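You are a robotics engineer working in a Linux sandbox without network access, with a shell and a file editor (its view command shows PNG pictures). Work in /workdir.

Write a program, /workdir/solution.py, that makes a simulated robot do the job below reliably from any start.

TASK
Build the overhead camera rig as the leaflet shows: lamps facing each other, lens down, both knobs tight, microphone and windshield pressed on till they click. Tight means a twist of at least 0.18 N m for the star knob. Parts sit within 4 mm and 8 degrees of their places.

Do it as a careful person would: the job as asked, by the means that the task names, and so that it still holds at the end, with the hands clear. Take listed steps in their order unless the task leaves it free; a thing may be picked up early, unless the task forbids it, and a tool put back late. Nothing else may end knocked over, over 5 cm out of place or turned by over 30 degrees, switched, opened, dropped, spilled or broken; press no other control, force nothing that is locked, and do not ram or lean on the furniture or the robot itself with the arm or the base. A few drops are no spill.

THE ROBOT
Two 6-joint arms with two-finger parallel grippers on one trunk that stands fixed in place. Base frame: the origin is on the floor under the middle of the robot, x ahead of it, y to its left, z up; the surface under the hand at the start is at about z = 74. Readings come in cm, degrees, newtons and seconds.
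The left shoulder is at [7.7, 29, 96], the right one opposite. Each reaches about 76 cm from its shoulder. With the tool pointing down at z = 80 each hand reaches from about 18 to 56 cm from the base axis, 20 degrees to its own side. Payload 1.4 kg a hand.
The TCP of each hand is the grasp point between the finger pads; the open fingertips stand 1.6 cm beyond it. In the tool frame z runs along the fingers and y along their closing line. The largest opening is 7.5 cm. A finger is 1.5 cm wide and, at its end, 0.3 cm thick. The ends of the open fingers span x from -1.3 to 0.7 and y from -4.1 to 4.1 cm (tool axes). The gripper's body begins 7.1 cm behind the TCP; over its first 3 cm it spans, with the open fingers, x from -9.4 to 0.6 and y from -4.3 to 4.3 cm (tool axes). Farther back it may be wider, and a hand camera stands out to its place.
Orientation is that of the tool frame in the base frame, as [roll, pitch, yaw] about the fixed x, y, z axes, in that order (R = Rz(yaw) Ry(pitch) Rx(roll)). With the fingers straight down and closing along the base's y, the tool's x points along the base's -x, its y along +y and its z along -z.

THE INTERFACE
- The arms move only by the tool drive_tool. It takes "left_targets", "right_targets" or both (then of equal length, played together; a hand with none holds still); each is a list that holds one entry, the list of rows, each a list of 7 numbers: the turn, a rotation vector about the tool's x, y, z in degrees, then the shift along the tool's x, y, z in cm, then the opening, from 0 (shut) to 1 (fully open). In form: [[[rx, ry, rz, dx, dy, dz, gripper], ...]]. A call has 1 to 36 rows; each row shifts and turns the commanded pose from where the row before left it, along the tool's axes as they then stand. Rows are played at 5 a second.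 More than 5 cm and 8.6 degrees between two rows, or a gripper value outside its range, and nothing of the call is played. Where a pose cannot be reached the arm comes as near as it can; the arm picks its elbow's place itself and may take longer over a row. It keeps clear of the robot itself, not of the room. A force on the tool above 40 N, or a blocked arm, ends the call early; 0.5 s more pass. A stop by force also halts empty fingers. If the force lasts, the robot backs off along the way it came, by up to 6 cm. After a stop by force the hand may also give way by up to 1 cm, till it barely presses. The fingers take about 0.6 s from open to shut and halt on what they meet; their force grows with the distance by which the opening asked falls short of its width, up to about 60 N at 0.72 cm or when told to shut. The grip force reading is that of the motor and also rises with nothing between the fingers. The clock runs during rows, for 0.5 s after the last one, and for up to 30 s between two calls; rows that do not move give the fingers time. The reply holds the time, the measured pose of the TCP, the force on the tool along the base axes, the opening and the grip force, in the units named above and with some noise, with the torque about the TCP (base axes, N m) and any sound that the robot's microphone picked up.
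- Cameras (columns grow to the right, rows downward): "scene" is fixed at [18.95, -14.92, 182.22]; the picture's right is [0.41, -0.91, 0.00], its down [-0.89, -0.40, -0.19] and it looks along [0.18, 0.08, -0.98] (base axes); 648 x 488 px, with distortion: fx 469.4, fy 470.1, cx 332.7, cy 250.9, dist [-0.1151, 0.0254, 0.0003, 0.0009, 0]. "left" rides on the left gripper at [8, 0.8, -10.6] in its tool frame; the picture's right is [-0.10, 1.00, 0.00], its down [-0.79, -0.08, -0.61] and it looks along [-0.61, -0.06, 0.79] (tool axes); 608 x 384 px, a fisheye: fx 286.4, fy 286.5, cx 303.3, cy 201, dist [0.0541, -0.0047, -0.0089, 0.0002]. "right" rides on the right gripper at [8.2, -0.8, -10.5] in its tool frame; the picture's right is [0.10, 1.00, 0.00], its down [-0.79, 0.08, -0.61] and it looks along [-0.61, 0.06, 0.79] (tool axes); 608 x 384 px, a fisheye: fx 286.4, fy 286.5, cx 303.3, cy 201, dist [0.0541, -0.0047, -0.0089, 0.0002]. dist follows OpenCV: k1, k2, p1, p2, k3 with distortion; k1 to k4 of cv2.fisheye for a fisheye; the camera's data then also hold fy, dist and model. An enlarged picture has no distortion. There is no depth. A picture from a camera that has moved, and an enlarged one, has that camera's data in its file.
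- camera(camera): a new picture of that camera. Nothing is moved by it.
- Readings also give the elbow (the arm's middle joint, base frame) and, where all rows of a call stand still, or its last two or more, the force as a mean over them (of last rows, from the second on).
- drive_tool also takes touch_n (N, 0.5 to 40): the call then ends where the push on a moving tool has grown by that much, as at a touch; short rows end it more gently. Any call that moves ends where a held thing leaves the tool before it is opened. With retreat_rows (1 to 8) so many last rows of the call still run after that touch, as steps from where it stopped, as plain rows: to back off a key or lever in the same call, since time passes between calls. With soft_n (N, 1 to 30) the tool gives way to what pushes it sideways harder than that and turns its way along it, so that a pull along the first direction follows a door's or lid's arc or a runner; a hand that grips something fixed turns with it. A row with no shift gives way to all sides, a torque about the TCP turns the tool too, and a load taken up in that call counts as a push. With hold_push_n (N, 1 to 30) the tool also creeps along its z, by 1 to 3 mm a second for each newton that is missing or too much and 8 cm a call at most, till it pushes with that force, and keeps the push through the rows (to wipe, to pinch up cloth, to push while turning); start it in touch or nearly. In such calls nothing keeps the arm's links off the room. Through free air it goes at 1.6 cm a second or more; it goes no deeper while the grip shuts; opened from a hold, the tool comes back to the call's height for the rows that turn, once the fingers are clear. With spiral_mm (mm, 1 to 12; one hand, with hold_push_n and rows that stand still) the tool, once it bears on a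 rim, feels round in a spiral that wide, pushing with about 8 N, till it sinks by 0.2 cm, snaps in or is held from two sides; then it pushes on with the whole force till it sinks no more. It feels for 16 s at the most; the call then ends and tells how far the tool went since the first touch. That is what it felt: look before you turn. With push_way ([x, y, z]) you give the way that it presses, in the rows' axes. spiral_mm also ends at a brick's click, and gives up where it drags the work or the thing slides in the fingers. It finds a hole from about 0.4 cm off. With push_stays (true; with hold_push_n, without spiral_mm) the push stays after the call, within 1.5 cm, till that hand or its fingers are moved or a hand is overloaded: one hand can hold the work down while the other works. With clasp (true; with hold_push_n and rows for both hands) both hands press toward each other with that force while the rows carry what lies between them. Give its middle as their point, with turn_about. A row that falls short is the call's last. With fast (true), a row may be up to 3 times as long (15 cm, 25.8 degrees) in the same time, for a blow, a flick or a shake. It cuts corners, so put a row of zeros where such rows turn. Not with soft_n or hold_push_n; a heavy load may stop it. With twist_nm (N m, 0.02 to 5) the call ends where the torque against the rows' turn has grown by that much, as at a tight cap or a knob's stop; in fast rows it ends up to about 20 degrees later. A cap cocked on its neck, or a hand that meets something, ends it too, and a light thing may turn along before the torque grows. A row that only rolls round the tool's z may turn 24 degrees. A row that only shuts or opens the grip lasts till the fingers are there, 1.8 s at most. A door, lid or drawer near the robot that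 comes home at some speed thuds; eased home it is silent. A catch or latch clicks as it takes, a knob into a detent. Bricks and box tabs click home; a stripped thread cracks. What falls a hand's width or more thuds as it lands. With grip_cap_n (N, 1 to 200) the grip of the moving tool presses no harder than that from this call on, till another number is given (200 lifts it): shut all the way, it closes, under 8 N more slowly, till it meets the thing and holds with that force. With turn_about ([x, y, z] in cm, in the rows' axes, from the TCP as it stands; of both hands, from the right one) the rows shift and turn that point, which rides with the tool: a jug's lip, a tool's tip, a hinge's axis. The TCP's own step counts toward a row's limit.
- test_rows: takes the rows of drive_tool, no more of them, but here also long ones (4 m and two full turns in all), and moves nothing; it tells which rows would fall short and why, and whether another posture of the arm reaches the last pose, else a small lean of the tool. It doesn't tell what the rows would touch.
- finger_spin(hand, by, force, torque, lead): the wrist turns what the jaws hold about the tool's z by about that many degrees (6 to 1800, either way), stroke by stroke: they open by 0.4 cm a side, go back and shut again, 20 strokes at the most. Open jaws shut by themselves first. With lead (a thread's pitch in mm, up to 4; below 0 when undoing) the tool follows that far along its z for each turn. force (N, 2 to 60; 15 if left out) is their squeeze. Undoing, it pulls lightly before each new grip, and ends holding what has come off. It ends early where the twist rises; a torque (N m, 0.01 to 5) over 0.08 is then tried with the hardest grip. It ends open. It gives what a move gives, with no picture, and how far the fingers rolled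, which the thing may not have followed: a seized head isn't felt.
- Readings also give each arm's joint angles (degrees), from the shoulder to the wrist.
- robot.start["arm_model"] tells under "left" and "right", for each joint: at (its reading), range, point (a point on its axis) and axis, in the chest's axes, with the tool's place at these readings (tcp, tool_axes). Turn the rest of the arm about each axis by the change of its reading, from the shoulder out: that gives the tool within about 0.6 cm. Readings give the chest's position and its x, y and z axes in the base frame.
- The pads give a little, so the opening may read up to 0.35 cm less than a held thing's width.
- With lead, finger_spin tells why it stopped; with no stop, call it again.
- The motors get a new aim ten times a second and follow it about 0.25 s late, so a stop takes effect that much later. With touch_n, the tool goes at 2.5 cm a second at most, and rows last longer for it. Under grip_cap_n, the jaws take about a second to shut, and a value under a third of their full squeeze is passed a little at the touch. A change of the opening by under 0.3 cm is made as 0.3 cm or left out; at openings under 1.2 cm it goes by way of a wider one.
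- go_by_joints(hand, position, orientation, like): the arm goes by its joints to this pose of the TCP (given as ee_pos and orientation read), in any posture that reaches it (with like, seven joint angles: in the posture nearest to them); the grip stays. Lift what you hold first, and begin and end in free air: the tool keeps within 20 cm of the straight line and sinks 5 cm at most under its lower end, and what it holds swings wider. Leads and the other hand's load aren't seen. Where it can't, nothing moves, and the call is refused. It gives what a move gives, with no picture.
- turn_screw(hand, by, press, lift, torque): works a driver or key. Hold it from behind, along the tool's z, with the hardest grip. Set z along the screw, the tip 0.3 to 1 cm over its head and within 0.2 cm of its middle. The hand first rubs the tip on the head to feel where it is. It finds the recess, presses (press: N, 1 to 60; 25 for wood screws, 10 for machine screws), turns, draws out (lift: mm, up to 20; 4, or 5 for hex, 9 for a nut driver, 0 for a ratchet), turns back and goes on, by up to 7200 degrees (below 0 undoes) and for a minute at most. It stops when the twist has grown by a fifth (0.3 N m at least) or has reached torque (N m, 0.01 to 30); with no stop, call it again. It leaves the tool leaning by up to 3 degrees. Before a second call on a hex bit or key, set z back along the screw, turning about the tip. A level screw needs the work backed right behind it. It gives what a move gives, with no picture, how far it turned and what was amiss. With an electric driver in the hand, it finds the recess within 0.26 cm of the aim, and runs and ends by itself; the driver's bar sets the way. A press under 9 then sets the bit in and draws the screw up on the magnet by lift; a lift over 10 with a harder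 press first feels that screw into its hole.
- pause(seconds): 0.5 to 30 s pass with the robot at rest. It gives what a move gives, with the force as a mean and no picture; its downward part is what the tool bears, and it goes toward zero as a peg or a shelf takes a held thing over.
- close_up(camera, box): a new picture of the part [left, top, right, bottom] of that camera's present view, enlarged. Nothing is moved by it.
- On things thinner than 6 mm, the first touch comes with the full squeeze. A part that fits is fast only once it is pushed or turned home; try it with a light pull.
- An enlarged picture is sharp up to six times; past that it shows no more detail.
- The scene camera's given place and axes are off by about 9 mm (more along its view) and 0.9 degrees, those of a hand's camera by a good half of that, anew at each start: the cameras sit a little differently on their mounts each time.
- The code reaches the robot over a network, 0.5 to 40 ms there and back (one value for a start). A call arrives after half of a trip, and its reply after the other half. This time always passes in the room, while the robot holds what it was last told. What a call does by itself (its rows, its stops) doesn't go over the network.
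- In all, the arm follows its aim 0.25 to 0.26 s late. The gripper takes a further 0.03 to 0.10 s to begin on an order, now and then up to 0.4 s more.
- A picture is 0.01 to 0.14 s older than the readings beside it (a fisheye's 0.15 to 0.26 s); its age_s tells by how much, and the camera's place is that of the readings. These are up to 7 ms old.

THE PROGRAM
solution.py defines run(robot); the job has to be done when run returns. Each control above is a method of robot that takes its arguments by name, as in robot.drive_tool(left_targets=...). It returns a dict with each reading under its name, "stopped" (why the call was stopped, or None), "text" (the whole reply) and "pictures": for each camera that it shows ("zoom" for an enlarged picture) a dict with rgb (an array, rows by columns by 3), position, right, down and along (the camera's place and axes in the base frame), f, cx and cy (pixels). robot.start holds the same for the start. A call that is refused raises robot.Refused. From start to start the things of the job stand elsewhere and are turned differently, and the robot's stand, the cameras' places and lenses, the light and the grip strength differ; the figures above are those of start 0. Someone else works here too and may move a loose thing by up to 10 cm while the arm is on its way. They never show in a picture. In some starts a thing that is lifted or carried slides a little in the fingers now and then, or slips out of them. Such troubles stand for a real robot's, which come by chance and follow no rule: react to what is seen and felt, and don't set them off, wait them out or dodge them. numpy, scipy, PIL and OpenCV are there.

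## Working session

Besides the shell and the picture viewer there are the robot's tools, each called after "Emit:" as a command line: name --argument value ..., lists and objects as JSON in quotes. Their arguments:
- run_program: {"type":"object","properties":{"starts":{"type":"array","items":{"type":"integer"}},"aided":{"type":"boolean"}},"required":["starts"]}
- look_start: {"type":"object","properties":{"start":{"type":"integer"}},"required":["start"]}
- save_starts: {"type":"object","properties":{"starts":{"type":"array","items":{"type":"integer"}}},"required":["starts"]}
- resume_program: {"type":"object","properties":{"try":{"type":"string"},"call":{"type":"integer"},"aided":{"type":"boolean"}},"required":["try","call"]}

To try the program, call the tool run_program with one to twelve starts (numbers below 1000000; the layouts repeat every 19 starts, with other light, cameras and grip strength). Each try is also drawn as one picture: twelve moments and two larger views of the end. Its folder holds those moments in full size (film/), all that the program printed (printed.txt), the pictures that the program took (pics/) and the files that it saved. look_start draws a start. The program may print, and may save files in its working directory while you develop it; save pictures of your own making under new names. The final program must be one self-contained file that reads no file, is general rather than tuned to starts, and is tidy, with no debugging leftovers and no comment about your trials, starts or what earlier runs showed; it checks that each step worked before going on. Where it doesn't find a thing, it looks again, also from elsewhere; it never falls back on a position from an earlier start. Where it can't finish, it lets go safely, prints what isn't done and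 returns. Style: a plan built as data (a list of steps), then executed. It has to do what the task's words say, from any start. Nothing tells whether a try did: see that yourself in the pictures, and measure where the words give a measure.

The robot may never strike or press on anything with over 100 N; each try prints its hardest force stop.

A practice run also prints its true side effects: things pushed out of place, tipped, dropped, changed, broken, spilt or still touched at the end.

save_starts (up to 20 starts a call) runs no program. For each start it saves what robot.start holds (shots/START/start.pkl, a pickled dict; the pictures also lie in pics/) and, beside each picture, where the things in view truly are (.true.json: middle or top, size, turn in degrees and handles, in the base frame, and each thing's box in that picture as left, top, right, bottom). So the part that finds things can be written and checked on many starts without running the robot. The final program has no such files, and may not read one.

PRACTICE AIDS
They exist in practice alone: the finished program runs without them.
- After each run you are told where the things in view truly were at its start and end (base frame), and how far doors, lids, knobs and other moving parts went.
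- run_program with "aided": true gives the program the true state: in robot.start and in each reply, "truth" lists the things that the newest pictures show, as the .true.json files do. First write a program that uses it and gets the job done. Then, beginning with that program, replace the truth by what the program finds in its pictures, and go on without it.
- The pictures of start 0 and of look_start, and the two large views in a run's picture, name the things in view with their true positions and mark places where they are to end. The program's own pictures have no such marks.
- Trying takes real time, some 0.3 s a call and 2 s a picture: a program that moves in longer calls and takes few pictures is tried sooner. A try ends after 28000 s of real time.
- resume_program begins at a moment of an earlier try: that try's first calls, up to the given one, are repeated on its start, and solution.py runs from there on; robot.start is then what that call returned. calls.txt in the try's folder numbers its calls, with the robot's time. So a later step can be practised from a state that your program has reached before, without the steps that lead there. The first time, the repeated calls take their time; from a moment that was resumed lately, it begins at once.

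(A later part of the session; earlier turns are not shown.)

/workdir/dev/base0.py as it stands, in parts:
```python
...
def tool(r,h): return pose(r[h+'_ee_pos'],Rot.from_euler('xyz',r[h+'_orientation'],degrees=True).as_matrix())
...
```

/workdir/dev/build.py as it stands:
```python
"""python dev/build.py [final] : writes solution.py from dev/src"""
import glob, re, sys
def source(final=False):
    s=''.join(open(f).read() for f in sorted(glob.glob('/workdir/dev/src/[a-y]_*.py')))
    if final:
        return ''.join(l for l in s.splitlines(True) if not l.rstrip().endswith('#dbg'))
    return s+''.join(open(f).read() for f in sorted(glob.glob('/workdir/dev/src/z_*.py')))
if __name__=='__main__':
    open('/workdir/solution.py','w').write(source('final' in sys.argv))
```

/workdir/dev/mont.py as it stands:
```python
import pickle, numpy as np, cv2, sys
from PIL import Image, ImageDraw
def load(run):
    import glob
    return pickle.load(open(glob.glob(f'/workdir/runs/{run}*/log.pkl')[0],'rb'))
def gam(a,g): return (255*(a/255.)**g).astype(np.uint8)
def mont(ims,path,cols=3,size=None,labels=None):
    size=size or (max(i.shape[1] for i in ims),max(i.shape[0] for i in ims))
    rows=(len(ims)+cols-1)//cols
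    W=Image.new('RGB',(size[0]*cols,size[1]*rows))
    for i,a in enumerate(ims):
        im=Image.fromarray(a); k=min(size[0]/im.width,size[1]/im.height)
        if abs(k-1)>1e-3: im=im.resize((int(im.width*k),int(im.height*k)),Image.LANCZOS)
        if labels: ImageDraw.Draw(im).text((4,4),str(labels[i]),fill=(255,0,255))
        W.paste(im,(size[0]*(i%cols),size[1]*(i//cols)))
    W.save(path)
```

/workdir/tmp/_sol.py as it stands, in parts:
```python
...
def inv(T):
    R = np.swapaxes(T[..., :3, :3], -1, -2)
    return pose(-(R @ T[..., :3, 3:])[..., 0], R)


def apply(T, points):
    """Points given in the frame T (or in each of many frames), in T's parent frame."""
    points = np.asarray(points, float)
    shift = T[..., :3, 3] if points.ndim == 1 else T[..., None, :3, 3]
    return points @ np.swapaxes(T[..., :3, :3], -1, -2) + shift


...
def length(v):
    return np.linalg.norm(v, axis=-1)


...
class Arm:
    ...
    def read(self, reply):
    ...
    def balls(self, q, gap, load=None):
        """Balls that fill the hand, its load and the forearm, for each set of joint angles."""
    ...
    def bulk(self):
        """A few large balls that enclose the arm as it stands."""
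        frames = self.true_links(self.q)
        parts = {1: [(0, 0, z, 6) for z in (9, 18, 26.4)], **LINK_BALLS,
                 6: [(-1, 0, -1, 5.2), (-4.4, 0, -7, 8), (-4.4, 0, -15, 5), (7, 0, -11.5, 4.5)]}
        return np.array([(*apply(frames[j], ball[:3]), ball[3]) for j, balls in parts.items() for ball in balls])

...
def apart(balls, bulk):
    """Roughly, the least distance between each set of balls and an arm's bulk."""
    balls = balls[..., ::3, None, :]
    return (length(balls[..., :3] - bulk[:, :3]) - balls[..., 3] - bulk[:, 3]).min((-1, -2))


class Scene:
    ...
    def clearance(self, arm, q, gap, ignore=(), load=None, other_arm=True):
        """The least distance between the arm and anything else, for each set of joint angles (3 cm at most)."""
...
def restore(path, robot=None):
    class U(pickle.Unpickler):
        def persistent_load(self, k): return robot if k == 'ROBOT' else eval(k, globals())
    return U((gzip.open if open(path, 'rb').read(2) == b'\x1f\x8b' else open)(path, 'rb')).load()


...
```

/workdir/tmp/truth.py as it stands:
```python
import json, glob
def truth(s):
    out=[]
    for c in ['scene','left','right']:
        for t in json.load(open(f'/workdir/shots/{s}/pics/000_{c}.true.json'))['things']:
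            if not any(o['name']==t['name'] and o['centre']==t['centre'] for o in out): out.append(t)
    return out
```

```bash
cd /workdir && dmesg 2>/dev/null | tail -8 | cut -c1-250; free -m; cat dev/src/e_find.py
```

```text
               total        used        free      shared  buff/cache   available
Mem:            3984         363        3459          13         405        3620
Swap:              0           0           0


# ---------------------------------------------------------------------------- finding things

# Ranges of log brightness, log red/green and log blue/green, each relative to the table's.
CLASSES = {
    'table': ((-.75, .5), (-.055, .055), (-.055, .055)), 'black': ((-4, -.58), (-.1, .45), (-.2, .35)),
    'pale': ((-.6, 2), (.06, .33), (-.1, .25)), 'pink': ((-.4, 1), (.42, .8), (-.12, .15)),
    'red': ((-2, 0), (.75, 3), (-.4, .4)), 'yellow': ((-1, 1), (.2, .6), (-3, -.6)),
    'wood': ((-1.3, .4), (.25, .85), (-.9, -.13)), 'blue': ((-2, 1), (-2, .35), (.26, 3))}
CELL = .5
FLOOR_PLAN = np.arange(15, 85, CELL), np.arange(-72, 66, CELL)


def hidden(view, arms):
    """A mask of the pixels in which the robot may be in the way."""
    pixels = grid(*[np.arange(0, n, 4) + 1.5 for n in view.lens.size[::-1]])[..., ::-1]
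    camera, own = view.camera.world, view.lens.rays(pixels.reshape(-1, 2))
    rays = own @ camera[:3, :3].T
    mask = (cast(view.hand, camera[:3, 3], rays)[3] >= 0) | (own[:, 2] < .52)
    for arm in arms:
        if arm is not view.arm:
            centres, radii = arm.bulk()[:, :3] - camera[:3, 3], arm.bulk()[:, 3]
            mask |= ((centres ** 2).sum(1) - np.maximum(rays @ centres.T, 0) ** 2 < radii ** 2).any(1)
    mask = ndimage.binary_dilation(mask.reshape(pixels.shape[:2]))
    return cv2.resize(mask.astype(np.float32), tuple(view.lens.size.tolist()))


def classify(view, arms):
    """An image with one channel for each colour class and a last one that tells where the room is seen."""
    seen = hidden(view, arms) < .1
    rgb = cv2.GaussianBlur(view.rgb, (0, 0), .7) + 8
    features = np.log(np.dstack([rgb.mean(2), rgb[..., 0] / rgb[..., 1], rgb[..., 2] / rgb[..., 1]]))
    spots = view.pixels(grid(np.arange(28, 62), np.arange(-50, 50), [TABLE]).reshape(-1, 3))
    spots = spots[view.lens.shows(spots) & (sample(seen.astype(np.float32), spots) > .5)]
    tints = sample(features, spots)
    like = length(tints[::10, None, 1:] - tints[:, 1:]) < .05
    features -= np.median(tints[like[like.sum(1).argmax()]], axis=0)
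    masks = [cv2.inRange(features, *np.transpose(ranges)) > 0 for ranges in CLASSES.values()]
    return (np.dstack([*masks, seen]) & seen[..., None]).astype(np.uint8) * 255


def spot_rig(view):
    """Where a wide view alone puts the rig, going by its pink mat; None if it is not seen well."""
    count, labels, stats, _ = cv2.connectedComponentsWithStats(view.classes[..., list(CLASSES).index('pink')].copy())
    if count < 2:
        return None
    pixels = np.argwhere(labels == 1 + stats[1:, cv2.CC_STAT_AREA].argmax())[:, ::-1]
    eye, rays = view.camera.world[:3, 3], view.lens.rays(pixels) @ view.camera.world[:3, :3].T
    points = eye + rays * (TABLE + 1.66 - eye[2]) / np.minimum(rays[:, 2:], -.1)
    middle, (width, depth), yaw = cv2.minAreaRect(points[:, :2].astype(np.float32))
    yaw = (yaw + 90 * (width > depth) + 90) % 180 - 90
    best, support = None, .55
    for nudge in (0, 6, -6):
        rig = Thing(BASE, at(*middle, TABLE) @ rz(yaw + nudge) @ at(.57))
        result = fit([view], [rig], [], {rig: spread(rig, 3, 5)}, (2.5, 1.6, 1, .6, .4, .25, .15))
        if result.support[rig] > support:
            best, support = rig.T, result.support[rig]
    return best


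class Evidence:
    """For each cell of the space above the table: the share of the wide views that show each colour class there."""

    def __init__(self, views):
        self.views = views
        self.cells = grid(*FLOOR_PLAN, TABLE + CELL * np.arange(18)).astype(np.float32)
        self.taken = np.zeros(self.cells.shape[:3], bool)
        votes = 0
        for view in views:
            pixels = view.pixels(self.cells)
            weight = view.lens.shows(pixels) / length(self.cells - view.camera.world[:3, 3]) ** 2
            votes = votes + sample(view.classes, pixels) * weight.astype(np.float32)[..., None]
        self.share = dict(zip(CLASSES, np.moveaxis(votes[..., :-1] / (votes[..., -1:] + .005), -1, 0)))
        bare = np.argwhere(ndimage.binary_opening(self.share['table'][..., 0] > .5, np.ones((7, 7))))
        outline = cv2.convexHull(bare[:, ::-1].astype(np.int32))
        top = cv2.fillConvexPoly(np.zeros(self.taken.shape[:2], np.uint8), outline, 1)
        self.top = ndimage.binary_erosion(top, iterations=2)[..., None]

    def take(self, thing):
        """Marks the cells that a known thing accounts for."""
        near = length(self.cells - thing.middle) < thing.shape.radius + 1
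        self.taken[near] |= thing.shape.distance(apply(inv(thing.world), self.cells[near])) < .6

    def best_views(self, point, count=7):
        """The nearest of the views that show a point."""
        def shown(view):
            pixel = view.pixels(point[None])
            return view.lens.shows(pixel, 8)[0] and sample(view.classes, pixel)[0, -1] > 127
        return sorted(filter(shown, self.views), key=lambda view: length(view.camera.world[:3, 3] - point))[:count]

    def guesses(self, kind, count=8):
        """Places where the cells within a thing would have its colours and those around it the table's.

        Gives a score and the likely poses for each of the best places."""
        pad, (nx, ny) = int(kind.shape.radius / CELL) + 5, self.cells.shape[:2]
        free = ~self.taken & self.top
        inner = sum(self.share[name] for name in kind.colours).clip(0, 1) * free
        inner *= np.sqrt((2.5 * ndimage.maximum_filter(self.share[kind.colours[0]], 3)).clip(0, 1))
        outer = np.maximum(np.maximum.accumulate((2 * self.share['table']).clip(0, 1), axis=2), .7 * ~free)
        inner, outer = [np.pad(np.moveaxis(a, 2, 0), [(0, 0), (pad, pad), (pad, pad)]) for a in (inner, outer)]

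        def mean(layers, points):
            cells = np.round(points / CELL).astype(int) + [pad, pad, 0]
            return sum(layers[k, i:i + nx, j:j + ny] for i, j, k in cells) / len(cells)

        scores, yaws, random = [], [], np.random.default_rng(0)
        for rest in kind.rests:
            corners = apply(rest, kind.shape.bounds)
            low, high = corners.min(0) - [1.5, 1.5, 0], np.minimum(corners.max(0) + 1.5, [99, 99, 8.5])
            points = random.uniform(low, high, (6000, 3))
            distance = kind.shape.outside(apply(inv(rest), points))
            within, around = points[distance < -.1][:90], points[(distance > .8) & (distance < 1.5)][:60]
            turns = np.arange(0, kind.period(rest), min(20, 45 / kind.shape.radius))
            stack = [mean(inner, apply(rz(a), within)) * mean(outer, apply(rz(a), around)) for a in turns]
            scores.append(np.max(stack, 0).ravel())
            yaws.append(turns[np.argmax(stack, 0)].ravel())
        scores, spots = np.array(scores) * self.top.ravel(), self.cells[:, :, 0].reshape(-1, 3)
        for _ in range(count):
            near = length(spots - spots[scores.max(0).argmax()]) < 3
            best = (scores * near).argmax(1)
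            yield scores.max(), [pose(spots[i]) @ rz(yaw[i] + flip) @ rest
                                 for i, score, yaw, rest in zip(best, scores, yaws, kind.rests)
                                 if score[i] > .8 * scores.max()
                                 for flip in (0, 180) if not flip or kind.folds % 2 or abs(rest[2, 2]) < .99]
            scores[:, near] = 0

    def clutter(self):
        """The height of whatever else stands in each column of cells, and where the table is bare."""
        clear = self.share['table'] > .15
        bare = clear[..., 0] | ndimage.binary_dilation(self.taken.any(2), iterations=4)
        bare = ~ndimage.binary_opening(~bare, np.ones((2, 2)))
        on_table = np.maximum.accumulate(ndimage.binary_opening(bare, np.ones((5, 5))), axis=0)
        things = on_table & ~bare
        height = np.where(clear.any(2), CELL * clear.argmax(2), 14.0) * things
        labels = ndimage.label(height > 9)[0]
        leaflet = (labels > 0) & (np.bincount(labels.ravel())[labels] > 150 / CELL ** 2)
        height[leaflet] = np.minimum(1.5 + 2.1 * CELL * np.cumsum(leaflet, axis=0), 35)[leaflet]
        height[:, ~on_table.any(0)] = 99
        return height, bare & on_table


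def best_fit(views, things, others, priors, reaches, poses, enough=1.0):
    """Fits with the first thing starting from each of several poses, and keeps the best outcome.

    It ends once every picture bears the thing out `enough`. Gives the fit, and the poses that did nearly as well."""
    thing, starts, trials = things[0], {frame: frame.T for frame in priors}, []
    for thing.T in poses:
        for frame, T in starts.items():
            frame.T = T
        result = fit(views, things, others, {**priors, thing: thing.stance(thing)}, reaches)
        trials.append((result.support[thing] + .02 * (not trials), result, {frame: frame.T for frame in (thing, *priors)}))
        if result.poorest[thing] > enough:
            break
    note('      trials', np.array([trial[0] for trial in trials[:14]]), level=3 + (len(trials) < 2))  #dbg
    trials.sort(key=lambda trial: -trial[0])
    support, result, ends = trials[0]
    for frame, T in ends.items():
        frame.T = T
    return result, [ends[thing] for other, _, ends in trials[1:] if other > .7 * support]
```

```bash
cd /workdir && cat dev/src/c_arm.py dev/src/d_lens.py
```

```text
# -------------------------------------------------------------------------------------- arms

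JOINT_LOW = np.array([-148, -88, 22, -88, 15, -118])
JOINT_HIGH = np.array([173, 118, 145, 88, 165, 118])
STIFFNESS = np.radians([80, 80, 80, 10, 10, 10])        # N m per degree by which a joint is held off its aim
FRICTION = np.array([.15, .25, .3, .3, .35, .3])        # how far each joint trails its aim in free air
FULL_GAP = 7.5


def links(side, q):
    """The frames of the six links and of the tool, for one set of joint angles or for many."""
    q = np.moveaxis(q, -1, 0)
    frames = [at(6, 30 * side, 96) @ rz(-side * q[0])]
    for joint in (at(2) @ ry(q[1]), at(z=26.4) @ ry(q[2] - 90), at(24.5, 0, 6) @ ry(q[3]),
                  at(7.4) @ rz(side * (q[4] - 90)), rx(-side * q[5]), at(16.63, 0, -4.4) @ ry(90)):
        frames.append(frames[-1] @ joint)
    return frames


def joints_for(side, T):
    """Inverse kinematics. A pose out of reach gives a straight elbow, which lies outside the limits."""
    wrist = apply(T, [-4.4, 0, -16.63]) - [6, 30 * side, 96]
    bearing = np.degrees(np.arctan2(wrist[..., 1], wrist[..., 0]))
    R = rz(-bearing) @ T @ ry(-90)
    pitch = (np.arctan2(-R[..., 2, 0], R[..., 0, 0]) + np.pi / 2) % (2 * np.pi) - np.pi / 2
    yaw, roll = np.arcsin(np.clip(R[..., 1, 0], -1, 1)), np.arctan2(-R[..., 1, 2], R[..., 1, 1])
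    out = length(wrist[..., :2]) - 2 - 7.4 * np.cos(pitch)
    up = wrist[..., 2] + 7.4 * np.sin(pitch)
    upper, fore = 26.4, np.hypot(24.5, 6)
    bend = np.arccos(np.clip((out ** 2 + up ** 2 - upper ** 2 - fore ** 2) / (2 * upper * fore), -1, 1))
    shoulder = np.arctan2(out, up) - np.arctan2(fore * np.sin(bend), upper + fore * np.cos(bend))
    elbow = bend + np.arctan2(6, 24.5)
    return np.degrees(np.stack([-side * np.radians(bearing), shoulder, elbow, pitch - shoulder - elbow + np.pi / 2,
                                np.pi / 2 + side * yaw, -side * roll], -1))


def slack(q):
    """The distance to the nearest joint limit."""
    return np.minimum(q - JOINT_LOW, JOINT_HIGH - q).min(-1)


def joint_axes(side):
    """For each link: about which of its axes it turns, and which way."""
    return [(2, -side), (1, 1), (1, 1), (1, 1), (2, side), (0, -side)]


def joint_torques(side, q, point, force):
    """The torques that exert a force at a point."""
    return np.array([sign * np.cross(point - T[:3, 3], force) @ T[:3, axis] / 100
                     for T, (axis, sign) in zip(links(side, q), joint_axes(side))])


def gravity_torques(side, q):
    frames = links(side, q)
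    masses = [(1.47, (0, 0, 13)), (.98, (12, 0, 5.4)), (.47, (5, 0, 5)), (.4, (2, 0, 0)), (.75, (8.5, 0, -.3))]
    total, moment, weight = np.zeros(np.shape(q)), 0, 0
    for j in range(5, 0, -1):
        mass, centre = masses[j - 1]
        moment, weight = moment + mass * apply(frames[j], centre), weight + mass
        axis, sign = joint_axes(side)[j]
        lever = moment - weight * frames[j][..., :3, 3]
        total[..., j] = sign * (np.cross(lever, -.0981 * UP) * frames[j][..., :3, axis]).sum(-1)
    return total


def finger_shape(gap):
    sections = [box((-.57, .64), (0, .29), (1.58, 1.58)), box((-2.96, .85), (.01, .63), (-1.36, -1.36)),
                box((-7.3, .95), (.24, 2.52), (-6.2, -6.2))]
    return Shape(black=twice([np.vstack(sections[:2]), np.vstack(sections[1:])], y=max(gap, .02) / 2))


def palm_shape(gap):
    """The rest of the hand, roughly: it only serves to tell what is hidden."""
    return Shape(black=twice([box((-9.4, 1.1), (.05, 2.7), (-7, -4.6))], y=max(gap, .02) / 2)
                 + [box((-9.4, 1.1), 9, (-8.6, -6.2)), lathe((3, -19), (3, -8), sides=8) - [4.4, 0, 0]])


def finger_balls(gap):
    """Balls (x, y, z, radius) that fill the fingers. For many gaps, a set of balls for each."""
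    rows = [(1.45, .15, -.6, 3), (.7, .2, -1.2, 3), (0, .25, -1.7, 4), (-.8, .3, -2.3, 4), (-1.7, .35, -3, 4),
            (-2.8, .6, -3.9, 4), (-4.2, .9, -5.3, 4), (-5.8, 1.55, -8.4, 5)]
    balls = np.array([(x, side * (r - .03 * min(z, 0)), z, r) for z, r, heel, count in rows
                      for x in np.linspace(heel, min(.45, .95 - r), count) for side in (1, -1)])
    return balls + np.multiply.outer(gap, np.sign(balls) * [0, .5, 0, 0])


PALM_BALLS = [(x, y, -8.2, 1.9) for x in (-8.2, -5.7, -3.1, -.6) for y in (-3.1, 0, 3.1)] + [
    (-4.4, 0, z, 4) for z in (-11, -14, -17)] + [(x, 0, -12.2, 1.3) for x in (.5, 3, 5.5)]
LINK_BALLS = {2: [(x, 0, 6, 4.8) for x in (6, 12, 18, 24.5)], 3: [(7.4, 0, 6.5, 5), (3.5, 0, 3, 4.5)]}


class Arm:
    """One arm: where its tool truly is for given motor readings, learnt from what its camera sees."""

    # Uncertainty of the arm's footing (6), joint zeros (6), sag per N m (6) and camera mount (6).
    PRIOR = np.array([1.5, 1.5, 1.5, 1.5, 1.5, 1.5] + [2.5] * 6 + [.01, .1, .1, .25, .6, .3] + [.6] * 3 + [1] * 3)
    USUAL = np.array([0] * 12 + [0, .07, .07, .2, .5, 0] + [0] * 6, float)
    # How far a single pose strays from the learnt model.
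    STRAY = np.array([.08] * 3 + [.15] * 3)

    def __init__(self, name, start):
        self.name, self.side = name, 1 if name == 'left' else -1
        self.lens = Lens(start['pictures'][name])
        self.errors, self.doubt = self.USUAL.copy(), np.diag(self.PRIOR ** 2)
        self.sightings, self.mount_sighting = [], None
        self.correction = np.eye(4)
        self.tool = Frame(np.eye(4))
        self.fingers, self.palm = Frame(np.eye(4), self.tool), Frame(np.eye(4), self.tool)
        self.held, self.opening, self.gap = None, 1.0, None
        self.aim, self.lead = None, np.zeros(6)     # the motors' aim as a pose, and how far friction keeps it ahead
        self.located = False                        # whether the hand's pose has been seen since it last travelled
        self.read(start)
        self.given_mount = inv(self.reading) @ self.lens.given_pose
        self.camera = Frame(self.given_mount, self.tool)

    def read(self, reply):
        R = Rotation.from_euler('xyz', reply[self.name + '_orientation'], degrees=True).as_matrix()
        self.reading = pose(reply[self.name + '_ee_pos'], R)
        self.q = joints_for(self.side, self.reading)
        self.force = np.array(reply[self.name + '_force'])  #dbg
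        self.torque = np.array(reply[self.name + '_torque'])
        if self.aim is None or reply.get('stopped'):
            self.aim = self.reading
        ahead = joints_for(self.side, self.aim) - self.q
        self.lead = np.clip(ahead, -FRICTION, FRICTION)
        self.strain = STIFFNESS * (ahead - self.lead)
        self.tool.T = self.correction @ self.bent_pose()
        gap = reply[self.name + '_finger_gap']
        if self.gap is None or abs(gap - self.gap) > .02:
            self.gap, self.fingers.shape, self.palm.shape = gap, finger_shape(gap), palm_shape(gap)

    def footing(self, errors):
        foot = at(6, 30 * self.side, 96)
        return foot @ motion(errors[:6]) @ inv(foot)

    def true_links(self, q, errors=None):
        errors = self.errors if errors is None else errors
        bent = q + errors[6:12] + errors[12:18] * gravity_torques(self.side, q)
        return [self.footing(errors) @ frame for frame in links(self.side, bent)]

    def true_pose(self, q, errors=None):
        return self.true_links(q, errors)[-1]

    def bent_pose(self):
        """The tool's present pose by the model, with the arm bent by what it presses on."""
        return self.true_pose(self.q - self.errors[12:18] * self.strain)

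    def feel_free(self):
        """Takes it that the hand touches nothing, so that only friction keeps the joints from their aim."""
        self.aim, self.strain = links(self.side, self.q + self.lead)[-1], np.zeros(6)
        self.tool.T = self.correction @ self.bent_pose()

    def solve(self, T):
        """The motor angles that bring the tool to the true pose T."""
        bent = joints_for(self.side, inv(self.correction @ self.footing(self.errors)) @ T)
        q = bent - self.errors[6:12]
        for _ in range(2):
            q = bent - self.errors[6:12] - self.errors[12:18] * gravity_torques(self.side, q)
        return q

    def slack(self, q):
        return np.minimum(slack(q), slack(q + self.errors[6:12]))

    def balls(self, q, gap, load=None):
        """Balls that fill the hand, its load and the forearm, for each set of joint angles."""
        frames = self.true_links(q)
        lens = apply(self.given_mount, [0, 0, -1.5])
        groups = [(frames[6], finger_balls(gap)), (frames[6], np.array(PALM_BALLS + [(*lens, 2.7)]))]
        groups += [(frames[j], np.array(balls)) for j, balls in LINK_BALLS.items()]
        if load is not None:
            balls = load.shape.outline()
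            groups.append((frames[6] @ load.T, balls))
        placed = []
        for frame, balls in groups:
            centres = apply(self.correction @ frame, balls[..., :3])
            placed.append(np.concatenate([centres, np.broadcast_to(balls[..., 3:], centres.shape[:-1] + (1,))], -1))
        return np.concatenate(placed, -2)

    def room_for(self, load, q):
        """The least distance between the load and the arm's own upper arm, for each set of joint angles."""
        frames = self.true_links(q)
        points = apply(inv(frames[1]) @ frames[6] @ load.T, load.shape.outline()[:, :3])
        return length(points - points.clip(0, [0, 0, 26.4])).min(-1) - 6

    def bulk(self):
        """A few large balls that enclose the arm as it stands."""
        frames = self.true_links(self.q)
        parts = {1: [(0, 0, z, 6) for z in (9, 18, 26.4)], **LINK_BALLS,
                 6: [(-1, 0, -1, 5.2), (-4.4, 0, -7, 8), (-4.4, 0, -15, 5), (7, 0, -11.5, 4.5)]}
        return np.array([(*apply(frames[j], ball[:3]), ball[3]) for j, balls in parts.items() for ball in balls])

    def screen(self):
        """Balls that fill what of the arm may hide things from the other arm's camera, but for the fingers."""
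        fingers = len(finger_balls(self.gap))
        return np.vstack([self.balls(self.q, self.gap)[fingers:], self.bulk()[:3]])

    def camera_pose(self, q, errors):
        return self.true_pose(q, errors) @ self.given_mount @ motion(errors[18:])

    def camera_jacobian(self, q, onward=np.eye(4)):
        """How a frame that rides on the camera moves with each of the errors."""
        here = self.camera_pose(q, self.errors) @ onward
        moved = [self.camera_pose(q, self.errors + 1e-3 * step) @ onward for step in np.eye(24)]
        return np.stack([delta(here, there) for there in moved], -1) * 1e3

    def uncertainty(self, onward):
        """The covariance of the present pose of a frame that rides on the camera."""
        J = self.camera_jacobian(self.q, onward)
        return 2 * (J @ self.doubt @ J.T + np.diag(self.STRAY ** 2))

    def pixels(self, points):
        return self.lens.project(apply(inv(self.camera.world), points))

    def learn(self):
        """Fits the arm's errors to all sightings: motor angles, the camera's pose there, and its covariance."""
        for _ in range(3):
            H = np.diag(self.PRIOR ** -2.0)
            b = H @ (self.USUAL - self.errors)
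            if self.mount_sighting:
                seen, covariance = self.mount_sighting
                weight = np.linalg.inv(covariance)
                H[18:, 18:] += weight
                b[18:] += weight @ (delta(self.given_mount, seen) - self.errors[18:])
            if self.sightings:
                q, seen, covariance = map(np.array, zip(*self.sightings))
                misses, J = delta(self.camera_pose(q, self.errors), seen), self.camera_jacobian(q)
                weights = np.linalg.inv(covariance + np.diag(self.STRAY ** 2))
                surprise = np.einsum('ni,nij,nj->n', misses, weights, misses)
                weights /= (1 + surprise / max(20, 3 * np.median(surprise)))[:, None, None]
                H += np.einsum('nia,nij,njb->ab', J, weights, J, optimize=True)
                b += np.einsum('nia,nij,nj->a', J, weights, misses, optimize=True)
            self.doubt = np.linalg.inv(H)
            self.errors = self.errors + self.doubt @ b
        self.camera.T = self.given_mount @ motion(self.errors[18:])
        self.correct(self.bent_pose())

    def correct(self, T):
        """Takes T as the tool's present pose, and nearby poses as off by the same amount."""
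        self.correction = T @ inv(self.bent_pose())
        self.tool.T = T


# ------------------------------------------------------------------------------------ vision

class Lens:
    """The projection of a picture: fisheye, or pinhole for an enlarged one."""

    def __init__(self, picture):
        axes = np.array([picture['right'], picture['down'], picture['along']]).T
        self.given_pose = pose(picture['position'], Rotation.from_matrix(axes).as_matrix())
        self.focal = np.array([picture['f'], picture.get('fy', picture['f'])])
        self.centre = np.array([picture['cx'], picture['cy']])
        self.size = np.array(picture['rgb'].shape[1::-1])
        self.fisheye = np.r_[picture['dist'][::-1], 1] if picture.get('model') == 'fisheye' else None

    def project(self, points):
        if self.fisheye is None:
            return points[..., :2] / np.maximum(points[..., 2:], 1e-3) * self.focal + self.centre
        off_axis = np.minimum(np.arctan2(length(points[..., :2]), points[..., 2]), 1.5)[..., None]
        return unit(points[..., :2]) * off_axis * np.polyval(self.fisheye, off_axis ** 2) * self.focal + self.centre

    def rays(self, pixels):
        flat = (pixels - self.centre) / self.focal
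        if self.fisheye is None:
            return unit(np.concatenate([flat, np.ones_like(flat[..., :1])], -1))
        off_axis = radius = length(flat)[..., None]
        for _ in range(6):
            off_axis = radius / np.polyval(self.fisheye, off_axis ** 2)
        return np.concatenate([unit(flat) * np.sin(off_axis), np.cos(off_axis)], -1)

    def shows(self, pixels, border=0):
        return ((pixels >= border) & (pixels <= self.size - 1 - border)).all(-1)


MIX = np.array([[1 / 3, 1 / 3, 1 / 3], [1.5, -1.5, 0], [-.5, -.5, 1]], np.float32)
TINTS = np.array([colour or [np.nan] * 3 for colour in COLOURS.values()]) @ MIX.T


def sample(image, pixels):
    """The image's values at an array of pixel positions."""
    flat = np.asarray(pixels, np.float32).reshape(-1, 2)
    padded = np.resize(flat, (len(flat) // 512 + 1, 512, 2))
    values = cv2.remap(image, padded, None, cv2.INTER_LINEAR, borderMode=cv2.BORDER_REPLICATE)
    return values.reshape(-1, *image.shape[2:])[:len(flat)].reshape(pixels.shape[:-1] + image.shape[2:])


def cast(frames, origin, rays):
    """Distance, normal, material and index of the shaped frame that each ray meets first."""
    distance, normal = np.full(len(rays), np.inf), np.zeros((len(rays), 3))
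    material, index = np.zeros(len(rays), int), np.full(len(rays), -1)
    for i, frame in enumerate(frames):
        T = frame.world
        centre = apply(T, frame.shape.middle) - origin
        near = np.flatnonzero(centre @ centre - np.maximum(rays @ centre, 0) ** 2 < frame.shape.radius ** 2)
        if len(near):
            t, n, m = frame.shape.cast(apply(inv(T), origin), rays[near] @ T[:3, :3])
            first = t < distance[near]
            near = near[first]
            distance[near], normal[near], material[near], index[near] = t[first], n[first] @ T[:3, :3].T, m[first], i
    return distance, normal, material, index


def screened(eye, points, balls):
    """Whether any of the balls lies between the eye and each point."""
    rays, centres = points - eye, balls[:, :3] - eye[..., None, :]
    along = ((centres * rays[..., None, :]).sum(-1) / (rays ** 2).sum(-1)[..., None]).clip(0, 1)
    return (length(centres - along[..., None] * rays[..., None, :]) < balls[:, 3]).any(-1)


@dataclass
class Edges:
    """Points on the visible edges of one thing in one view."""
    view: object
    thing: Frame
    points: np.ndarray      # in the thing's frame
    pixels: np.ndarray
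    normals: np.ndarray
    contrast: np.ndarray    # the expected step in colour along each normal; zero where unknown
    scale: float            # pixels per cm

    def match(self, reach):
        """Finds each point's edge in the picture within `reach` cm, favouring a shift that all agree on."""
        R = int(np.clip(reach * self.scale, 3, 70))
        steps, along = np.arange(-R, R + 1), self.normals[:, ::-1] * [1, -1]
        lines = self.pixels[:, None] + np.arange(-R - 1, R + 2)[:, None] * self.normals[:, None]
        profile = sum(sample(self.view.features, lines + a * along[:, None]) for a in (-2, 0, 2)) / 3
        slope = (profile[:, 2:] - profile[:, :-2]) / (profile[..., :1].mean(1, keepdims=True) + 20)
        expected = length(self.contrast)[:, None]
        response = np.where(expected > 0, (slope * unit(self.contrast)[:, None]).sum(2), length(slope))
        strength = np.clip((response - .02) / (.06 + .1 * expected), 0, 1) * np.where(expected > 0, 1, .6)
        rows, centre, width = np.arange(len(lines)), 0, R
        if R > 6:
            width = max(R // 3, 3)
            shifts = grid(*[np.linspace(-.75 * R, .75 * R, 19)] * 2).reshape(-1, 2)
            offsets = np.clip(np.round(shifts @ self.normals.T), -R, R).astype(int)
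            blurred = ndimage.uniform_filter1d(ndimage.maximum_filter1d(strength, width), width)
            votes = blurred[rows, offsets + R].mean(1) * (1 - .15 * (length(shifts) / R) ** 2)
            centre = offsets[votes.argmax(), :, None]
        peak = response == ndimage.maximum_filter1d(response, 3)
        peak[:, [0, -1]] = False
        merit = peak * (strength + .3 * response) * np.exp(-((steps - centre) / width) ** 2)
        j = merit.argmax(1).clip(1, 2 * R - 1)
        before, top, after = response[rows, j - 1], response[rows, j], response[rows, j + 1]
        offset = steps[j] + np.clip(.5 * (before - after) / np.minimum(before - 2 * top + after, -1e-6), -.5, .5)
        self.found = self.pixels + offset[:, None] * self.normals
        self.weight = strength[rows, j] * peak[rows, j]
        self.noise, self.width = .45 + .012 * self.scale, width

    def misses(self):
        return ((self.found - self.view.pixels(apply(self.thing.world, self.points))) * self.normals).sum(1)

    def hits(self):
        return np.minimum(3 * self.weight, 1) * (np.abs(self.misses()) < 2.2 * self.noise)

    def weakest(self):
        """The share of hits among the edges of the direction that is borne out least."""
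        N, slight = self.normals, 6 * np.eye(2)
        return linalg.eigvalsh(N.T * self.hits() @ N + slight, N.T @ N + slight)[0]

    def jacobian(self, frames):
        points = apply(self.thing.world, self.points)
        moved = self.view.pixels(points + 1e-3 * np.eye(3)[:, None]) - self.view.pixels(points)
        gradient = (moved * self.normals).sum(2).T * 1e3
        J = np.zeros((len(points), len(frames), 6))
        for i, frame in enumerate(frames):
            sign = self.thing.rides_on(frame) - self.view.camera.rides_on(frame)
            if sign:
                T = frame.world
                local = gradient @ T[:3, :3]
                J[:, i] = sign * np.c_[local, np.radians(np.cross(apply(inv(T), points), local))]
        return J.reshape(len(points), -1)


class View:
    """One picture, with the frame of the camera that took it and the balls that fill the other arm."""

    def __init__(self, picture, arm, screen):
        self.screen = screen
        self.lens, self.rgb = Lens(picture), picture['rgb'].astype(np.float32)
        self.features = cv2.GaussianBlur(self.rgb, (0, 0), .8) @ MIX.T
        self.arm, self.q, self.camera, self.hand = arm, arm.q, arm.camera, [arm.fingers, arm.palm]

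    def freeze(self):
        """Leaves the view where it was taken, so that it stays true when the arm moves on."""
        camera = Frame(self.camera.world)
        self.hand = [Frame(inv(camera.T) @ part.world, camera, part.shape) for part in self.hand]
        self.camera = camera
        return self

    def pixels(self, points):
        return self.lens.project(apply(inv(self.camera.world), points))

    def edges(self, thing, others, spacing=5):
        shape, T, eye = thing.shape, thing.world, self.camera.world[:3, 3]
        scale = self.lens.focal[0] / length(apply(T, shape.middle) - eye)
        facing = ((apply(inv(T), eye) - shape.corners[shape.edges[:, 0]])[:, None] * shape.normals).sum(2) > 0
        ends = apply(T, shape.corners)[shape.edges[(facing[:, 0] != facing[:, 1]) | (shape.crease & facing.all(1))]]
        spans = length(unit(ends[:, 0] - eye) - unit(ends[:, 1] - eye)) * self.lens.focal[0]
        counts = (spans / max(spacing, scale / 6) + np.arange(len(ends)) * .618 % 1).astype(int)
        edge = np.repeat(np.arange(len(ends)), counts)
        share = (np.arange(len(edge)) - (np.cumsum(counts) - counts)[edge] + .5) / counts[edge]
        tangents = (ends[:, 1] - ends[:, 0])[edge]
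        points = ends[edge, 0] + tangents * share[:, None]
        inside = self.lens.shows(self.pixels(points), 4) & ~screened(eye, points, self.screen)
        points, tangents = points[inside], unit(tangents[inside])
        across = unit(np.cross(points - eye, tangents))
        frames = list(dict.fromkeys([thing, *others, *self.hand]))
        (d1, n1, m1, _), (d2, n2, m2, _) = [cast(frames, eye, unit(points + a * across - eye)) for a in (.004, -.004)]
        seen = (np.maximum(d1, d2) > length(points - eye) - .05) & (
            (m1 != m2) | ((n1 * n2).sum(1) < .85) | (np.abs(np.minimum(d1, 1e3) - np.minimum(d2, 1e3)) > .25))
        if seen.sum() < 4:
            return None
        points, tangents, across, a, b = points[seen], tangents[seen], across[seen], TINTS[m1[seen]], TINTS[m2[seen]]
        pixels = self.pixels(points)
        normals = unit(self.pixels(points + .01 * tangents) - pixels)[:, ::-1] * [1, -1]
        scales = ((self.pixels(points + .01 * across) - pixels) * normals).sum(1) / .01
        normals *= np.sign(scales)[:, None]
        contrast = np.nan_to_num((a - b) / ((a + b)[:, :1] / 2 + 20))
        contrast[length(contrast) < .3] = 0
        return Edges(self, thing, apply(inv(T), points), pixels, normals, contrast, np.median(np.abs(scales)))


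def spread(frame, shift, turning, axes=np.eye(4)):
    """A covariance of a frame's pose in its own axes, from standard deviations along the given axes."""
    R = np.kron(np.eye(2), frame.world[:3, :3].T @ axes[:3, :3])
    return R @ np.diag(np.r_[np.broadcast_to(shift, 3), np.broadcast_to(turning, 3)] ** 2.0) @ R.T


def on_table(frame, shift=1.0, yaw=12.0):
    return spread(frame, (shift, shift, .02), (.2, .2, yaw))


def in_slot(frame):
    return spread(frame, (.15, .15, .05), (2, 2, 3))


def in_hand(frame):
    """The pads fix a part along their closing line; it can slide and swivel between them."""
    return spread(frame, (.4, .08, .4), (2, 8, 2), frame.parent.world)


def in_seat(frame):
    return spread(frame, .3, 4)


def in_place(frame):
    """The rig has some play, and the more so the higher up."""
    sway = .03 + .006 * (frame.world[2, 3] - TABLE)
    return spread(frame, (sway, sway, .03), .5)


@dataclass
class Fit:
    support: dict       # per thing: the share of its edges that the pictures bear out
    clearest: dict      # the same in the one picture that shows it best
    poorest: dict       # and in the one that bears it out least
    information: dict   # per frame: what the pictures alone tell about it

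    def covariance(self, frame):
        return np.linalg.inv(self.information[frame] + 1e-3 * np.eye(6))


def fit(views, things, others, priors, reaches=(.5, .2, .08, .05)):
    """Moves the frames in `priors` (frame: covariance) till the things' edges lie on those in the pictures."""
    frames = list(priors)
    starts = [frame.T for frame in frames]
    prior = linalg.block_diag(*[np.linalg.inv(priors[frame]) for frame in frames])
    for reach in reaches:
        found = [e for view in views for thing in things if (e := view.edges(thing, [*things, *others]))]
        for edges in found:
            edges.match(reach)
        for relax in (.5, .3, .2, .12):
            H, b = np.zeros_like(prior), np.zeros(len(prior))
            for edges in found:
                misses, J = edges.misses(), edges.jacobian(frames)
                tolerance = max(relax * edges.width, 1.5 * edges.noise)
                if relax == .5:
                    tolerance += np.median(np.abs(misses))
                weight = edges.weight / (1 + (misses / tolerance) ** 2) ** 2 / edges.noise ** 2
                weight *= min(1, 50 / len(misses))
                H, b = H + J.T @ (J * weight[:, None]), b + J.T @ (misses * weight)
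            drift = np.concatenate([delta(start, frame.T) for start, frame in zip(starts, frames)])
            for frame, step in zip(frames, np.linalg.solve(H + prior, b - prior @ drift).reshape(-1, 6)):
                frame.T = frame.T @ motion(step)
    support, clearest, poorest = {}, {}, {}
    for thing in things:
        own = [edges for edges in found if edges.thing is thing]
        hits, counts = np.array([(0, 0)] + [(edges.hits().sum(), len(edges.points)) for edges in own]).T
        support[thing], clearest[thing] = hits.sum() / (counts.sum() + 5), (hits / (counts + 15)).max()
        poorest[thing] = min([clearest[thing]] + [edges.weakest() for edges in own])
    information = {frame: H[6 * i:6 * i + 6, 6 * i:6 * i + 6] for i, frame in enumerate(frames)}
    return Fit(support, clearest, poorest, information)
```

```bash
cd /workdir && grep -n -m3 "meet the other" runs/030_start124/log.txt | cut -c1-300; awk '/== windshield/,0' runs/030_start124/log.txt | head -14 | cut -c1-260; grep -c "meet the other" runs/0{28,29,30}*/log.txt | grep -v ":0"; grep -h "would meet\|out of reach" runs/0{29,30}*/log.txt | sed 's/.*(row [0-9]*: //; s/;.*//' | sort | uniq -c | sort -rn | head
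```

```text
123:[110 126s]    >> left hand out of reach, approached as far as the arm can: row 2 (row 2: the arm would meet the other arm; short by 3.4 cm and 1.0 degrees)
124:[111 127s]    >> left hand out of reach, approached as far as the arm can: row 1 (row 1: the arm would meet the other arm; short by 2.8 cm and 2.0 degrees)
125:[112 128s]    >> left hand out of reach, approached as far as the arm can: row 1 (row 1: the arm would meet the other arm; short by 2.6 cm and 2.0 degrees)
[109 121s] == windshield
[109 121s]    checkpoint
[110 126s]    >> left hand out of reach, approached as far as the arm can: row 2 (row 2: the arm would meet the other arm; short by 3.4 cm and 1.0 degrees)
[111 127s]    >> left hand out of reach, approached as far as the arm can: row 1 (row 1: the arm would meet the other arm; short by 2.8 cm and 2.0 degrees)
[112 128s]    >> left hand out of reach, approached as far as the arm can: row 1 (row 1: the arm would meet the other arm; short by 2.6 cm and 2.0 degrees)
[113 129s]    >> left hand out of reach, approached as far as the arm can: row 1 (row 1: the arm would meet the other arm; short by 2.8 cm and 2.0 degrees)
[113 129s] MISHAP the arm does not get there
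[113 129s]    checkpoint
[114 130s]       relax [ 41.12  64.31  61.65  67.27 144.86 -72.76] [ 0.07  0.3  -0.37  0.34 -0.93 -0.14] [-0.04  0.21 -0.02 -0.25  0.43  0.02] [ 0.04 -0.24  0.08  0.2  -0.37 -0.04] [ 0.08 -0.03 -0.08]
[115 131s]    >> left hand out of reach, approached as far as the arm can: row 1 (row 1: the arm would meet the other arm; short by 2.0 cm and 2.0 degrees)
[116 132s]    >> left hand out of reach, approached as far as the arm can: row 1 (row 1: the arm would meet the other arm; short by 2.5 cm and 2.0 degrees)
[117 134s]    >> left hand out of reach, approached as far as the arm can: row 1 (row 1: the arm would meet the other arm; short by 2.4 cm and 2.0 degrees)
[118 135s]    >> left hand out of reach, approached as far as the arm can: row 1 (row 1: the arm would meet the other arm; short by 2.4 cm and 2.0 degrees)
[118 135s] MISHAP the arm does not get there
runs/030_start124/log.txt:36
    126 joint 4 at its end (1 is at the shoulder)
     36 the arm would meet the other arm
      9 joint 6 at its end (1 is at the shoulder)
      4 the arm can't take that pose from this posture
      1 [951 1345s] MISHAP the left knob is out of reach
      1 [583 908s] MISHAP the left lamp is out of reach
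      1 [455 650s] MISHAP the left lamp is out of reach
      1 [377 484s] MISHAP the left lamp is out of reach
      1 [341 411s] MISHAP the left lamp is out of reach
      1 [1146 1594s] MISHAP the left knob is out of reach
```

```bash
cd /workdir && export OMP_NUM_THREADS=1 && cat > tmp/v2.py <<'E'
exec(open('/workdir/dev/lib.py').read())
for n in (109,113):
    b=restore(f'/workdir/runs/030_start124/cp_{n}.pkl'); L,R=b.arms
    print(L.q,R.q,L.tool.T[:3,3],R.tool.T[:3,3])
    print('apart',apart(L.balls(L.q,L.gap),R.bulk()),apart(R.balls(R.q,R.gap),L.bulk()),b.scene.clearance(L,L.q,L.gap))
    A,B=L.balls(L.q,L.gap),R.balls(R.q,R.gap); D=length(A[:,None,:3]-B[:,:3])-A[:,None,3]-B[:,3]; i,j=np.unravel_index(D.argmin(),D.shape)
    print(D.min(),i,len(A),apply(inv(L.tool.T),A[i,:3]),A[i,3],j,apply(inv(R.tool.T),B[j,:3]),B[j,3])
E
python tmp/v2.py; ls runs/030_start124/film; awk '/== microphone/,/== windshield/' runs/030_start124/log.txt | grep -v "settle\|trials\|lash\|sink" | tail -22 | cut -c1-200
```

```text
00_0s.png
01_13s.png
02_32s.png
03_43s.png
04_57s.png
05_69s.png
06_94s.png
07_105s.png
08_117s.png
09_132s.png
10_156s.png
11_170s.png
[62 46s]    leg right 8.34 width 1.4 lean 41.11 55.0 hold [1.1  0.   5.48] via None
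[65 54s]    locate right 0.5 [-0.43  0.6  -0.14 -0.73  0.13  0.41]
[66 54s]    measure microphone [0.75 0.1 ] 0.72 moved [-0.05 -0.16  0.39 -0.08 -0.12 -0.01] right [-0.    0.   -0.05 -0.08 -0.31  0.05]
[70 61s]    shut 1.27 for 1.4
[71 63s]    best pose 2.15
[72 69s]    lookout left 590 0.38 0.88 46.78
[74 73s]    locate left 0.87 [ 0.25 -0.09 -0.06 -0.1  -0.28  0.25]
[76 73s]    locate right 0.9 [ 0.02 -0.23 -0.03 -0.25 -0.01  0.1 ]
[77 73s]    measure microphone [0.74 0.94] 0.6 moved [-0.25 -0.3  -0.41 -2.95 -1.25 -0.5 ] left [0.03 0.02 0.05 0.05 0.07 0.01] right [-0.06 -0.02  0.1  -0.42  0.3  -0.  ]
[77 73s]    checkpoint
[82 83s]    measure microphone [0.72 0.93] 0.65 moved [-0.   -0.    0.01 -0.02  0.02 -0.23] left [ 0.    0.02  0.02  0.04  0.01 -0.03] right [-0.02  0.02 -0.    0.    0.08  0.  ]
[82 83s]    line up 0.9 [-0.09 -0.11  1.72  0.01  0.18  0.12] [ 0.    0.02  0.   -0.02  0.1  -0.22]
[87 91s]      at [-0.05  0.21  0.85  0.41  0.17  0.07] [-1.5 -2.1  3.1]
[88 92s]       relax [ 36.97  63.24  70.23  54.83 146.63 -81.32] [ 0.01  1.23 -0.45 -1.12 -1.64  0.18] [-0.04 -0.03  0.31 -0.06  0.51 -0.41] [ 0.04 -0.07 -0.33  0.14 -0.35  0.43] [-0.03 -0.11 -0.06]
[92 98s]      at [ 0.1  -0.19  0.82 -0.11 -0.47  0.08] [-2.4 -2.2  3.2]
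[93 100s]       relax [ 36.95  63.41  69.37  54.74 146.07 -81.56] [-0.01  1.12  0.25 -0.95 -1.48  0.22] [-0.01 -0.03 -0.08  0.23  0.1  -0.08] [ 0.01 -0.03  0.04 -0.13  0.08  0.14] [-0.02 -0.01 -0.02]
[96 104s]      at [ 0.04 -0.12  0.24 -0.42 -0.43 -0.02] [ 0.1 -0.4  0. ]
[100 104s]    measure microphone [0.73 0.92] 0.63 moved [-0.08  0.08  0.03  0.87  0.92 -0.01] left [-0.03  0.    0.02 -0.    0.01  0.09] right [-0.13  0.05 -0.12  0.28  0.3  -0.2 ]
[105 115s]    >> heard: snap
[106 117s]       relax [ 36.57  64.11  69.82  52.58 143.84 -81.23] [ -0.13   5.56   2.96  -3.1  -19.27   0.09] [ 0.06 -0.08 -0.6   1.33  1.56  0.6 ] [-0.06 -0.48  0.23 -1.15  1.08 -0.59] [-0.41 -0.09 
[107 118s]       relax [ 36.63  64.04  69.22  53.91 145.4  -80.63] [-0.06 -0.48  0.23 -1.15  1.08 -0.59] [-0.04  0.01  0.04 -0.12  0.01 -0.08] [ 0.05 -0.01  0.02  0.06 -0.06  0.08] [ 0.04 -0.03  0.01]
[109 121s] == windshieldTraceback (most recent call last):
  File "/workdir/tmp/v2.py", line 3, in <module>
    b=restore(f'/workdir/runs/030_start124/cp_{n}.pkl'); L,R=b.arms
                                                             ^^^^^^
AttributeError: 'tuple' object has no attribute 'arms'
```

```bash
cd /workdir && export OMP_NUM_THREADS=1 && sed -i "s/cp_{n}.pkl');/cp_{n}.pkl')[0];/" tmp/v2.py && python tmp/v2.py; grep -h "can't take that pose" runs/0{29,30}*/log.txt | cut -c1-250;  grep -c "at its end\|can't take that" runs/030*/log.txt
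```

```text
[ 65.14  -0.9  132.17   6.93 123.34  35.65] [ 41.12  64.31  61.65  67.27 144.86 -72.76] [26.73  0.83 90.79] [ 49.76 -13.05  84.57]
apart 5.112591327092894 2.5411934782704932 2.805313337680512
3.215152356937522 53 87 [-8.4  -5.47 -5.8 ] 1.55 81 [ 11.66  12.94 -25.03] 4.8
[ 68.03  -5.56 130.28  15.72 124.83  38.27] [ 41.12  64.31  61.65  67.27 144.86 -72.76] [24.9   1.5  93.16] [ 49.76 -13.05  84.57]
apart 5.331353438848282 2.5792441147542178 3.0
3.044066419427377 53 87 [-8.4  -5.47 -5.8 ] 1.55 81 [ 11.66  12.94 -25.03] 4.8
[347 438s]    >> right hand out of reach, approached as far as the arm can: row 1 (row 1: the arm can't take that pose from this posture; short by 0.5 cm and 1.0 degrees)
[364 457s]    >> right hand out of reach, approached as far as the arm can: row 1 (row 1: the arm can't take that pose from this posture; short by 0.6 cm and 1.0 degrees)
[386 485s]    >> right hand out of reach, approached as far as the arm can: row 1 (row 1: the arm can't take that pose from this posture; short by 0.3 cm and 0.0 degrees)
[507 692s]    >> right hand out of reach, approached as far as the arm can: row 1 (row 1: the arm can't take that pose from this posture; short by 0.7 cm and 1.0 degrees)
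runs/030_start116/log.txt:0
runs/030_start117/log.txt:0
runs/030_start122/log.txt:0
runs/030_start123/log.txt:4
runs/030_start124/log.txt:0
runs/030_start127/log.txt:0
runs/030_start128/log.txt:0
runs/030_start130/log.txt:0
runs/030_start132/log.txt:0
runs/030_start133/log.txt:0
runs/030_start138/log.txt:0
runs/030_start150/log.txt:0
```

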